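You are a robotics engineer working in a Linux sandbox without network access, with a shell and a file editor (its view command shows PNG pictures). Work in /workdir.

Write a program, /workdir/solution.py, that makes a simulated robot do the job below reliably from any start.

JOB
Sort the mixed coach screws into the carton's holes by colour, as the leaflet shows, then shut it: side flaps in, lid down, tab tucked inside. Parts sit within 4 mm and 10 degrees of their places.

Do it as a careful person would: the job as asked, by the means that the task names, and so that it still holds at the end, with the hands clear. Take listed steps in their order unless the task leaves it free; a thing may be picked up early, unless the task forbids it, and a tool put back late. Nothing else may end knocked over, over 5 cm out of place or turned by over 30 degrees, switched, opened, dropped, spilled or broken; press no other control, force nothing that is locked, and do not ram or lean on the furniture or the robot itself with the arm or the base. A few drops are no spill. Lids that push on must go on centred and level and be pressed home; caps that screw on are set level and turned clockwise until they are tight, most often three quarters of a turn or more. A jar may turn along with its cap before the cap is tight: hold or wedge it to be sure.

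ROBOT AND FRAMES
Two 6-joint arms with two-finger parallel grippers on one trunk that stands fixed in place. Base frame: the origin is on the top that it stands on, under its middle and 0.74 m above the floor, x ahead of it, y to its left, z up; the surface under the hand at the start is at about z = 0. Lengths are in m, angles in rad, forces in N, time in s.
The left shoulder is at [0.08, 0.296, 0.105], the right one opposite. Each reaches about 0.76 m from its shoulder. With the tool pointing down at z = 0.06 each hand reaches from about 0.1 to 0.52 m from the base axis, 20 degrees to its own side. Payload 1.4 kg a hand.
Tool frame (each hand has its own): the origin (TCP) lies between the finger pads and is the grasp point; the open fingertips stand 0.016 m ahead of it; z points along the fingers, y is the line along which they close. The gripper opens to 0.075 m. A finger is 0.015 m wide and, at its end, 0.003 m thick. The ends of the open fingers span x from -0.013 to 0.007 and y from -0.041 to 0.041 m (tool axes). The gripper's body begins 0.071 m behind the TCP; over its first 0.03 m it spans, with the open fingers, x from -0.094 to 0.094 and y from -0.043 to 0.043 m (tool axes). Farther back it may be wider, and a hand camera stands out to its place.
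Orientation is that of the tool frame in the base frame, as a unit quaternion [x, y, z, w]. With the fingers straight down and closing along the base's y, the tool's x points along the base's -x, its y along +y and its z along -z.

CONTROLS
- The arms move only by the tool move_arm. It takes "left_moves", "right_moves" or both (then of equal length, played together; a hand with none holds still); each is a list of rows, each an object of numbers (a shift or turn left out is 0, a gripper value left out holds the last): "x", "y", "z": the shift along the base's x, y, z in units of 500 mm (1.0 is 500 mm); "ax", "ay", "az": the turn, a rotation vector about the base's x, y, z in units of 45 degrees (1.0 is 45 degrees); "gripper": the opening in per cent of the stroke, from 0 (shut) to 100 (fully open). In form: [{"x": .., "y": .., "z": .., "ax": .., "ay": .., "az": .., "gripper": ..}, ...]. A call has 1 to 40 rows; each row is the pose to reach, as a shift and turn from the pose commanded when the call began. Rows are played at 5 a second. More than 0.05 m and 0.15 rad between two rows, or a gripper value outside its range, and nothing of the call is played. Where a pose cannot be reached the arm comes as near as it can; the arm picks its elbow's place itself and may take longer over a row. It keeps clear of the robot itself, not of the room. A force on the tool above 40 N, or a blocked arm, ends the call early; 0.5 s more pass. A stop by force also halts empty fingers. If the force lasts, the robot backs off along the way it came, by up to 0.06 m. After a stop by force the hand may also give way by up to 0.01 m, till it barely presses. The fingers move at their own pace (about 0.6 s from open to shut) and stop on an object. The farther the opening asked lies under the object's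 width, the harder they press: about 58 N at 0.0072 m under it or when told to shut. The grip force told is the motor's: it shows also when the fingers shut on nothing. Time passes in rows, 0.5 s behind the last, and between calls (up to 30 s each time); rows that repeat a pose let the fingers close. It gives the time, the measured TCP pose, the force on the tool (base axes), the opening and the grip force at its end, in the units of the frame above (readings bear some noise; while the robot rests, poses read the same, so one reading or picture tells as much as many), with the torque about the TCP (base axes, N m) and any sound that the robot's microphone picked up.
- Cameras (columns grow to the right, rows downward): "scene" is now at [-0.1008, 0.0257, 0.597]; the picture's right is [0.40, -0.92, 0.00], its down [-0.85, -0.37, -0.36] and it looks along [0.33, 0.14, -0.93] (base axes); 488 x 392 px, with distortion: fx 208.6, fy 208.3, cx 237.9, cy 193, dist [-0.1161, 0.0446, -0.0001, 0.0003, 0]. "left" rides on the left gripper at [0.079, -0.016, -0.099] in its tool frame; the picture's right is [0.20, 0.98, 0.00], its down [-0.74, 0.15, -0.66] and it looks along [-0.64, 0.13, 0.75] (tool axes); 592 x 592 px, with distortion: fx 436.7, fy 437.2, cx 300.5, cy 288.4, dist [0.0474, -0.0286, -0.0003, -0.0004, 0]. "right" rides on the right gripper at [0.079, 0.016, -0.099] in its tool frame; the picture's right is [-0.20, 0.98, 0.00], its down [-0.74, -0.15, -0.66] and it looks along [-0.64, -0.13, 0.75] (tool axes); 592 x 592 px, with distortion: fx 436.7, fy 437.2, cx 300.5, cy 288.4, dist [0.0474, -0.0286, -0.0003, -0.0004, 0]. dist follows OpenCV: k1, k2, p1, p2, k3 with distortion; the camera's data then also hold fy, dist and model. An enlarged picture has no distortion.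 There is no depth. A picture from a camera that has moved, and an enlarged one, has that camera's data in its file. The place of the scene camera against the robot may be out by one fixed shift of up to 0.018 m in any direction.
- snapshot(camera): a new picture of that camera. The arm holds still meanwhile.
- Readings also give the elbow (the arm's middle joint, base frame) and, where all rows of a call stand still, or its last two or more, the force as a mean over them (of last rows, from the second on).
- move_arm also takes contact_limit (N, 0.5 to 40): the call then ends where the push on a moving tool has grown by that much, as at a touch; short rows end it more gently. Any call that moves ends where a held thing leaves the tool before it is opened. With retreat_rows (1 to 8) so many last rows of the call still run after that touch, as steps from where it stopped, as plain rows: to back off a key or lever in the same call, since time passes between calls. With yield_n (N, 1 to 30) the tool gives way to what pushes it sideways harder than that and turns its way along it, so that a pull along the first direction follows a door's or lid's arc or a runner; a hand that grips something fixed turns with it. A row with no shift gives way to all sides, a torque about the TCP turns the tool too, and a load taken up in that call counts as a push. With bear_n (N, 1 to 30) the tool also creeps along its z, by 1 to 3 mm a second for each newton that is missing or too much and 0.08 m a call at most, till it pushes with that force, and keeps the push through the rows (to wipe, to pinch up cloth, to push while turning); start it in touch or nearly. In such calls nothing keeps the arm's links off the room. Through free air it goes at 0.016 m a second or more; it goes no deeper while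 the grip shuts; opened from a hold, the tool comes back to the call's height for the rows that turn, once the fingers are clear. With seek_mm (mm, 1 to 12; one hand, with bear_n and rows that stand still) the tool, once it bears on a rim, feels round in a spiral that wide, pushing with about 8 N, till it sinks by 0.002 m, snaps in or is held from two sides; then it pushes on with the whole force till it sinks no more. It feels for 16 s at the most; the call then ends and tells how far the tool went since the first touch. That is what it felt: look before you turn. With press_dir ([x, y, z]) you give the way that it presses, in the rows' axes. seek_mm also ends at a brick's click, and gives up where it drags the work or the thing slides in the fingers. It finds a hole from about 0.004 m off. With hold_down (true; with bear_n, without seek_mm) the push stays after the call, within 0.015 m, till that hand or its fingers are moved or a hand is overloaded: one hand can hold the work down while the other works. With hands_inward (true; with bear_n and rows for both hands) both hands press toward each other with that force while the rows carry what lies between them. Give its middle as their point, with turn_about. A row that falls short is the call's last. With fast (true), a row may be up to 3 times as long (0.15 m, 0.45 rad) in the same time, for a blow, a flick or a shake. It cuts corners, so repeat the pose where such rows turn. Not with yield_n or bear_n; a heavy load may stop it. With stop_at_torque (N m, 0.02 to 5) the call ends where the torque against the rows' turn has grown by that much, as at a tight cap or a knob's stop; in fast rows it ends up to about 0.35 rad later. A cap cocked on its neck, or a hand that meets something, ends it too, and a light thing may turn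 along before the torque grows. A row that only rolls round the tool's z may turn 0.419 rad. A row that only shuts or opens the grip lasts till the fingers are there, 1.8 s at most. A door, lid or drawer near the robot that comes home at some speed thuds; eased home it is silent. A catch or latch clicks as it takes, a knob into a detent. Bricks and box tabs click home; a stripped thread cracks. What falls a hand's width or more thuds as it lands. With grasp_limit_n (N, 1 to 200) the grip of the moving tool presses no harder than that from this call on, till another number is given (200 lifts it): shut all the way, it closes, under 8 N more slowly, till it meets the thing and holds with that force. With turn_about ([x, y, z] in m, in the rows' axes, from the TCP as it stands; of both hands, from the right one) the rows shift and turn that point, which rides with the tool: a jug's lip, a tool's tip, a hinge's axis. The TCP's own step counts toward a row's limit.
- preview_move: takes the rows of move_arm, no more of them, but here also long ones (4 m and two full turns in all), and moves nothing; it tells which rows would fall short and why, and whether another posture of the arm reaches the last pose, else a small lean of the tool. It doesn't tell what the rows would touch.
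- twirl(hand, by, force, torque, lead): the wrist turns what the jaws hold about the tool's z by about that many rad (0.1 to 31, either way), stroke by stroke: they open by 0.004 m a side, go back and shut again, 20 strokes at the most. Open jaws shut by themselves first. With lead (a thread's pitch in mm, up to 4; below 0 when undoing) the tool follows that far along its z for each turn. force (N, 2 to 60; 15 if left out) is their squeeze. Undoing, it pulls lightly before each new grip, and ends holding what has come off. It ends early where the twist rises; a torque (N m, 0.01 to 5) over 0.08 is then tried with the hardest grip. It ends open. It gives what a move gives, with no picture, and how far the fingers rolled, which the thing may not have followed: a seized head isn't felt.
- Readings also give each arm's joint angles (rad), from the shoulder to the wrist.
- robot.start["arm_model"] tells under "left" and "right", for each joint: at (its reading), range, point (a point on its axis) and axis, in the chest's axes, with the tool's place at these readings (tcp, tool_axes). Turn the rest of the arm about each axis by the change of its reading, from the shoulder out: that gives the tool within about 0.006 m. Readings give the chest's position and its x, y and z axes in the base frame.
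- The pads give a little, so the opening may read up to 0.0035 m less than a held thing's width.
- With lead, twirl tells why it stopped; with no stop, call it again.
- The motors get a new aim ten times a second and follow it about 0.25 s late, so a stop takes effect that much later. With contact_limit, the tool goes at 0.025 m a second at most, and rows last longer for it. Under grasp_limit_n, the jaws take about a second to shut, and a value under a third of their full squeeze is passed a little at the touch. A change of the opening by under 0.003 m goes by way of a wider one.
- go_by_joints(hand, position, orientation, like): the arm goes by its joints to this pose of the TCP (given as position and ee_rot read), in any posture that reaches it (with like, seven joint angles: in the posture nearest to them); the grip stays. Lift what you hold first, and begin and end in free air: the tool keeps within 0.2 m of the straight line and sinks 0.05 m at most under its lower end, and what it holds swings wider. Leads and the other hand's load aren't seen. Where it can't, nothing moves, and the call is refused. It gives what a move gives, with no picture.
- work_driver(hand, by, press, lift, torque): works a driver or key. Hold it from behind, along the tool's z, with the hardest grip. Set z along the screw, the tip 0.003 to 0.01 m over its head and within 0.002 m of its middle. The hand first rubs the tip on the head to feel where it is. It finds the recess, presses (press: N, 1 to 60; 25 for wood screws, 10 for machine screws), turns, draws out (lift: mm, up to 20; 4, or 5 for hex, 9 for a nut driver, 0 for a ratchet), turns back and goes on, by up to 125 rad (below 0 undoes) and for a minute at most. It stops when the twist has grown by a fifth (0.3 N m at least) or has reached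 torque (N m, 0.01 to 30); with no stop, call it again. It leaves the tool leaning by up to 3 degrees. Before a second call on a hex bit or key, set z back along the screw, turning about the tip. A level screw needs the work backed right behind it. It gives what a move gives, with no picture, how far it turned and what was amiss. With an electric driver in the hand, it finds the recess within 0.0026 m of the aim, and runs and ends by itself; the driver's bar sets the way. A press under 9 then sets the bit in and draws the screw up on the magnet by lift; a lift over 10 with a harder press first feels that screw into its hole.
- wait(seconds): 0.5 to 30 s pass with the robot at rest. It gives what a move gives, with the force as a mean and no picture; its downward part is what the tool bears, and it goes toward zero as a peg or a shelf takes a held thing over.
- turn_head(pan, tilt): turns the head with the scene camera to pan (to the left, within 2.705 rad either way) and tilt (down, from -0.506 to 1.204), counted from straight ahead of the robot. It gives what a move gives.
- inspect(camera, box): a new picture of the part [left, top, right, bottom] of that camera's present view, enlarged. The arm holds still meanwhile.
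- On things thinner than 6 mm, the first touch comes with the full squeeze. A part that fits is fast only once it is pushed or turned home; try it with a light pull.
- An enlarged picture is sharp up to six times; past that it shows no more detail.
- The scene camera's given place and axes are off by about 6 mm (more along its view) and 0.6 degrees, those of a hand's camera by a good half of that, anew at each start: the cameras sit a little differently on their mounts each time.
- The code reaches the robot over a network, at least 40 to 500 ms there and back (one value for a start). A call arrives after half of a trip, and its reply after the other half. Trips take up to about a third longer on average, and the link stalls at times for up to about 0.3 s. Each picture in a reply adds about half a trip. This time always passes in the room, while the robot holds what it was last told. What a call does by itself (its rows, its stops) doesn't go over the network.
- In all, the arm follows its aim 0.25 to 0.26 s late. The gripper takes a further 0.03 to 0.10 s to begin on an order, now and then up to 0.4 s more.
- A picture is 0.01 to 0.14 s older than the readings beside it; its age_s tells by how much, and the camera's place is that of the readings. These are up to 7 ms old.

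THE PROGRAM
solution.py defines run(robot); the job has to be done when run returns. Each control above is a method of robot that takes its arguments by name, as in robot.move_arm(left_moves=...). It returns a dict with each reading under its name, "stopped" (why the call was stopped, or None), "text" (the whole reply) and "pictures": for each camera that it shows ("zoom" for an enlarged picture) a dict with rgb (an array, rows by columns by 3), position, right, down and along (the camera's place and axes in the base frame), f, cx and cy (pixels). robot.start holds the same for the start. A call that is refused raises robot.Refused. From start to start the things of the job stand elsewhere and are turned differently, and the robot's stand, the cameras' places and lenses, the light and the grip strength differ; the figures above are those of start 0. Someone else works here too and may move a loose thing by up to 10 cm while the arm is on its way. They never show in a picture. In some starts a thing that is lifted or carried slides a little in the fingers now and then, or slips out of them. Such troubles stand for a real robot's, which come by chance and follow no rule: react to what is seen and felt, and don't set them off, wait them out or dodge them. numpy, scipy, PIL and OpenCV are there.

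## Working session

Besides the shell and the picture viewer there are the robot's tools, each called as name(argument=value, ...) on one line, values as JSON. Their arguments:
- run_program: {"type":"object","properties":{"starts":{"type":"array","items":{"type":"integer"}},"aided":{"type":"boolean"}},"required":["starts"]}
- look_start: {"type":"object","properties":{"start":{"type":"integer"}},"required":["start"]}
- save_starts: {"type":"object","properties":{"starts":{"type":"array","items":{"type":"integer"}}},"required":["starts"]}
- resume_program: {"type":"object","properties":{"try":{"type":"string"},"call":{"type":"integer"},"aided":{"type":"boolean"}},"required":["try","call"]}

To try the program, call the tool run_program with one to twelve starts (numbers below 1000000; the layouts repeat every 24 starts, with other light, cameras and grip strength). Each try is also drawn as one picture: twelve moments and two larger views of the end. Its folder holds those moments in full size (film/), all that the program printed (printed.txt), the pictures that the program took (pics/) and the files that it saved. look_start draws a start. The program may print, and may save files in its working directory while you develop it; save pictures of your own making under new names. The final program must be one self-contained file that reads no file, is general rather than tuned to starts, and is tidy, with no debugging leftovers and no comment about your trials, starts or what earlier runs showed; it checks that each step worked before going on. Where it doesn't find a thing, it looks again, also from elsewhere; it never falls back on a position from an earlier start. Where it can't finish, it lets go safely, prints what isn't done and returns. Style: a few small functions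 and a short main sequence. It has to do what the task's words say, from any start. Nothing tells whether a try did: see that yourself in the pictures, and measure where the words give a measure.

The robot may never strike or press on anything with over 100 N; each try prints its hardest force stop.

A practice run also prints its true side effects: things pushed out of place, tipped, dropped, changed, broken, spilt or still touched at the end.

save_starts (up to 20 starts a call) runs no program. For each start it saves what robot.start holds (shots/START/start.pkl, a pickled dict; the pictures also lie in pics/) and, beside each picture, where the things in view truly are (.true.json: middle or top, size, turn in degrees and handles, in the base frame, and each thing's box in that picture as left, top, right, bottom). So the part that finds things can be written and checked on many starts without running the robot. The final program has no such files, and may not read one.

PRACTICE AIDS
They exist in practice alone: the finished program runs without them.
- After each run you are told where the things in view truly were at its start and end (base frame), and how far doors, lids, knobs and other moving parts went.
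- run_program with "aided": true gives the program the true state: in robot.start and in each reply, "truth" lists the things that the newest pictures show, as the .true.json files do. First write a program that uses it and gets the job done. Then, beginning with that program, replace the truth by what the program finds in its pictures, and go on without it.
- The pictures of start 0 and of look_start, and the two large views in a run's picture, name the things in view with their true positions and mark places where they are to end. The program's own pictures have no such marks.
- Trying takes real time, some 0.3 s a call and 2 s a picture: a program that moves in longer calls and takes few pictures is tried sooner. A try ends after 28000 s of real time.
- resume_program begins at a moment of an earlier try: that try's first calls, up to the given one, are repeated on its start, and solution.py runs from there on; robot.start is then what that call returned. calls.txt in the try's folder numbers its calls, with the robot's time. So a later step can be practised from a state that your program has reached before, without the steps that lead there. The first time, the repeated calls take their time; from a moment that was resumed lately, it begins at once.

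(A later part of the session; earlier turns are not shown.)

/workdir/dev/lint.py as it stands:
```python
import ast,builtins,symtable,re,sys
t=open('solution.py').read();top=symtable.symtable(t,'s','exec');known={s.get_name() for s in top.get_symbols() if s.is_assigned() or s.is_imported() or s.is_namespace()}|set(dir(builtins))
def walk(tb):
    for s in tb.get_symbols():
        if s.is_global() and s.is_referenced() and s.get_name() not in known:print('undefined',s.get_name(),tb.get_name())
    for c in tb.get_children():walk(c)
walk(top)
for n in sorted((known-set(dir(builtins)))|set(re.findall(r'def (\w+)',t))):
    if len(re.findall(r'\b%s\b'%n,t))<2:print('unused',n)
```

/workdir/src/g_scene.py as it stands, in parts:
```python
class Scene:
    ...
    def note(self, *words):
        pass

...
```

run_program(starts=[109,78], aided=true)

```text
start 109: the program ran to its end; ended at 542 s after 309 calls; force stops 0; side effects: none; picture: runs/062_start109/film.png
truly, at the start (base frame, m): coach screw carton middle [0.167, 0.109, 0.028], turned -95.0 degrees; yellow coach screw middle [0.292, 0.389, 0.029], turned -85.0 degrees; yellow coach screw middle [0.116, -0.137, 0.029], turned -112.0 degrees; yellow coach screw middle [0.181, -0.109, 0.029], turned -112.0 degrees; black coach screw middle [0.242, 0.384, 0.029], turned -85.0 degrees; black coach screw middle [0.162, -0.156, 0.029], turned -112.0 degrees; zinc coach screw middle [0.288, 0.438, 0.029], turned -85.0 degrees; zinc coach screw middle [0.135, -0.091, 0.029], turned -112.0 degrees; screw block middle [0.265, 0.411, 0.014], turned -85.0 degrees; left coach screw carton flap middle [0.174, 0.195, 0.069], turned to 132.0 degrees (shut 0.0, open 200.0); leaflet middle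 [0.45, 0.407, 0.133], turned -90.0 degrees; coach screw carton tab middle [0.263, 0.101, 0.132], turned to 36.0 degrees (shut 5.0, open 100.0); coach screw carton lid middle [0.239, 0.103, 0.092], turned to 128.0 degrees (shut 0.0, open 200.0); right coach screw carton flap middle [0.161, 0.022, 0.068], turned to 138.0 degrees (shut 0.0, open 200.0); screw block middle [0.149, -0.123, 0.014], turned -112.0 degrees
truly, at the end (base frame, m): coach screw carton middle [0.168, 0.109, 0.028], turned -95.0 degrees; yellow coach screw middle [0.152, 0.162, 0.027], turned 145.0 degrees; yellow coach screw middle [0.192, 0.159, 0.027], turned 57.0 degrees; yellow coach screw middle [0.223, -0.109, 0.005], turned 86.0 degrees; yellow coach screw middle [0.19, 0.125, 0.027], turned -34.0 degrees; black coach screw middle [0.241, 0.384, 0.029], turned -86.0 degrees; black coach screw middle [0.162, -0.156, 0.029], turned -112.0 degrees; zinc coach screw middle [0.287, 0.438, 0.029], turned -86.0 degrees; zinc coach screw middle [0.135, -0.091, 0.029], turned -112.0 degrees; leaflet middle [0.45, 0.407, 0.133], turned -90.0 degrees; screw block middle [0.264, 0.411, 0.014], turned -85.0 degrees; left coach screw carton flap middle [0.175, 0.195, 0.069], turned to 132.0 degrees (shut 0.0, open 200.0); coach screw carton tab middle [0.265, 0.101, 0.132], turned to 36.0 degrees (shut 5.0, open 100.0); coach screw carton lid middle [0.24, 0.103, 0.091], turned to 128.2 degrees (shut 0.0, open 200.0); screw block middle [0.149, -0.123, 0.014], turned -112.0 degrees
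truly, parts that move: left coach screw carton flap turns from 0 (shut) to 200 (open) degrees: 132 at the start, 132 to 132 on the way, 132 at the end; coach screw carton tab turns from 5 (shut) to 100 (open) degrees: 36 at the start, 36 to 36 on the way, 36 at the end; coach screw carton lid turns from 0 (shut) to 200 (open) degrees: 128 at the start, 128 to 128.2 on the way, 128.2 at the end; right coach screw carton flap turns from 0 (shut) to 200 (open) degrees: 138 at the start, 138 to 138 on the way, 138 at the end
Looking things over again: let go for practice.
Looking things over again: let go for practice.
Looking things over again: the screw slipped out of the fingers.
Looking things over again: not every screw is to be seen.
Looking things over again: not every screw is to be seen.

start 78: the program ran to its end; ended at 586 s after 397 calls; force stops 0; side effects: none; picture: runs/062_start78/film.png
truly, at the start (base frame, m): coach screw carton middle [0.205, 0.175, 0.028], turned -119.0 degrees; yellow coach screw middle [0.245, 0.343, 0.029], turned -120.0 degrees; yellow coach screw middle [0.117, -0.045, 0.029], turned -112.0 degrees; yellow coach screw middle [0.182, -0.017, 0.029], turned -112.0 degrees; black coach screw middle [0.163, -0.064, 0.029], turned -112.0 degrees; zinc coach screw middle [0.27, 0.386, 0.029], turned -120.0 degrees; zinc coach screw middle [0.135, 0.001, 0.029], turned -112.0 degrees; left coach screw carton flap middle [0.246, 0.251, 0.069], turned to 132.0 degrees (shut 0.0, open 200.0); screw block middle [0.236, 0.377, 0.014], turned -120.0 degrees; coach screw carton lid middle [0.268, 0.14, 0.092], turned to 128.0 degrees (shut 0.0, open 200.0); coach screw carton tab middle [0.289, 0.129,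 0.132], turned to 36.0 degrees (shut 5.0, open 100.0); leaflet middle [0.431, 0.458, 0.133], turned -90.0 degrees; right coach screw carton flap middle [0.162, 0.099, 0.068], turned to 138.0 degrees (shut 0.0, open 200.0); screw block middle [0.149, -0.031, 0.014], turned -112.0 degrees
truly, at the end (base frame, m): coach screw carton middle [0.208, 0.179, 0.028], turned -119.0 degrees; yellow coach screw middle [0.25, 0.214, 0.027], turned -59.0 degrees; yellow coach screw middle [0.216, 0.234, 0.027], turned 112.0 degrees; yellow coach screw middle [0.234, 0.184, 0.027], turned -179.0 degrees; yellow coach screw middle [0.183, -0.012, 0.005], turned 66.0 degrees; black coach screw middle [0.2, 0.369, 0.029], turned -120.0 degrees; black coach screw middle [0.153, -0.094, 0.029], turned -116.0 degrees; zinc coach screw middle [0.269, 0.387, 0.029], turned -120.0 degrees; zinc coach screw middle [0.13, -0.026, 0.029], turned -117.0 degrees; leaflet middle [0.431, 0.458, 0.133], turned -90.0 degrees; left coach screw carton flap middle [0.25, 0.254, 0.069], turned to 132.0 degrees (shut 0.0, open 200.0); screw block middle [0.235, 0.378, 0.014], turned -120.0 degrees; coach screw carton tab middle [0.293, 0.132, 0.132], turned to 36.0 degrees (shut 5.0, open 100.0); coach screw carton lid middle [0.271, 0.144, 0.091], turned to 128.8 degrees (shut 0.0, open 200.0)
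truly, parts that move: left coach screw carton flap turns from 0 (shut) to 200 (open) degrees: 132 at the start, 132 to 132 on the way, 132 at the end; coach screw carton lid turns from 0 (shut) to 200 (open) degrees: 128 at the start, 127.9 to 128.8 on the way, 128.8 at the end; coach screw carton tab turns from 5 (shut) to 100 (open) degrees: 36 at the start, 36 to 36 on the way, 36 at the end; right coach screw carton flap turns from 0 (shut) to 200 (open) degrees: 138 at the start, 138 to 145.3 on the way, 145.3 at the end
Looking things over again: let go for practice.
Looking things over again: let go for practice.
Looking things over again: the fingers did not get the fallen screw.
Looking things over again: the fingers did not get the fallen screw.
Looking things over again: the screw slipped out of the fingers.
```

```bash
cd /workdir; cp dev/final_v4.py solution.py; grep -h "DROP\|TROUBLE\|Error\|STOP\|stood\|seated" runs/062_*/notes.txt | sed 's/  */ /g' | cut -c1-90
```

```text
#39 t67 DROP at [301.29 239.15 65.9 ]
#39 t67 TROUBLE let go for practice
#84 t148 stood 0.014 [1.1 1.1 0.8]
#131 t227 seated [-1.2 1.6 0.6] [0.86 0.23 0.8 ] y[-51 19 27] t4 y-28
#155 t265 seated [-0.2 -0.3 4.2] [-0.06 -0.39 0.25] y[-51 -22 27] t0 y0 y[-52 19 27] t5 y-
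#181 t310 seated [0.6 1.2 0.7] [-0.32 -0.02 1.29] y[-51 -21 27] t0 y0 y[-52 20 27] t5 y-28
#198 t340 DROP at [212.86 -36.94 65.6 ]
#198 t340 TROUBLE let go for practice
 STOP stopped in row 2 (right hand): the held thing left the tool; the commanded pose is n
#230 t396 TROUBLE the screw slipped out of the fingers
#265 t459 TROUBLE not every screw is to be seen
#300 t520 TROUBLE not every screw is to be seen
#41 t54 DROP at [290.07 314.79 67.77]
#41 t54 TROUBLE let go for practice
#89 t114 stood 0.007 [ 1.2 0.4 -0.7] y[212 393 36] t86
#129 t173 stood 0.0142 [-0.4 -0.1 0.3] y[243 343 33] t2
#172 t232 seated [0.8 0.1 1.8] [ 0.32 -0.19 -0. ] y[-51 20 27] t1 y0
#192 t257 seated [-0.1 0.1 0.2] [-0.29 -0.74 0.09] y[-50 20 27] t0 y0 y[-51 -19 28] t0 y-9
#218 t294 seated [0.2 1.1 2.2] [-0.2 -0.02 -0.22] y[-51 20 27] t0 y0 y[-51 -21 27] t0 y-9 
#232 t316 DROP at [161.85 35.78 60.34]
#232 t316 TROUBLE let go for practice
#281 t396 TROUBLE the fingers did not get the fallen screw
#330 t475 TROUBLE the fingers did not get the fallen screw
 STOP stopped in row 11 (left hand): the held thing left the tool; the commanded pose is n
#388 t569 TROUBLE the screw slipped out of the fingers
```

```bash
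cd /workdir; cmp solution.py runs/061_start115/solution.py && echo "solution.py is the file validated in run 061"; python3 dev/lint.py; grep -c "truth\|note(\|pickle\|open(" solution.py
```

```text
solution.py is the file validated in run 061
unused __getitem__
unused run
0
```

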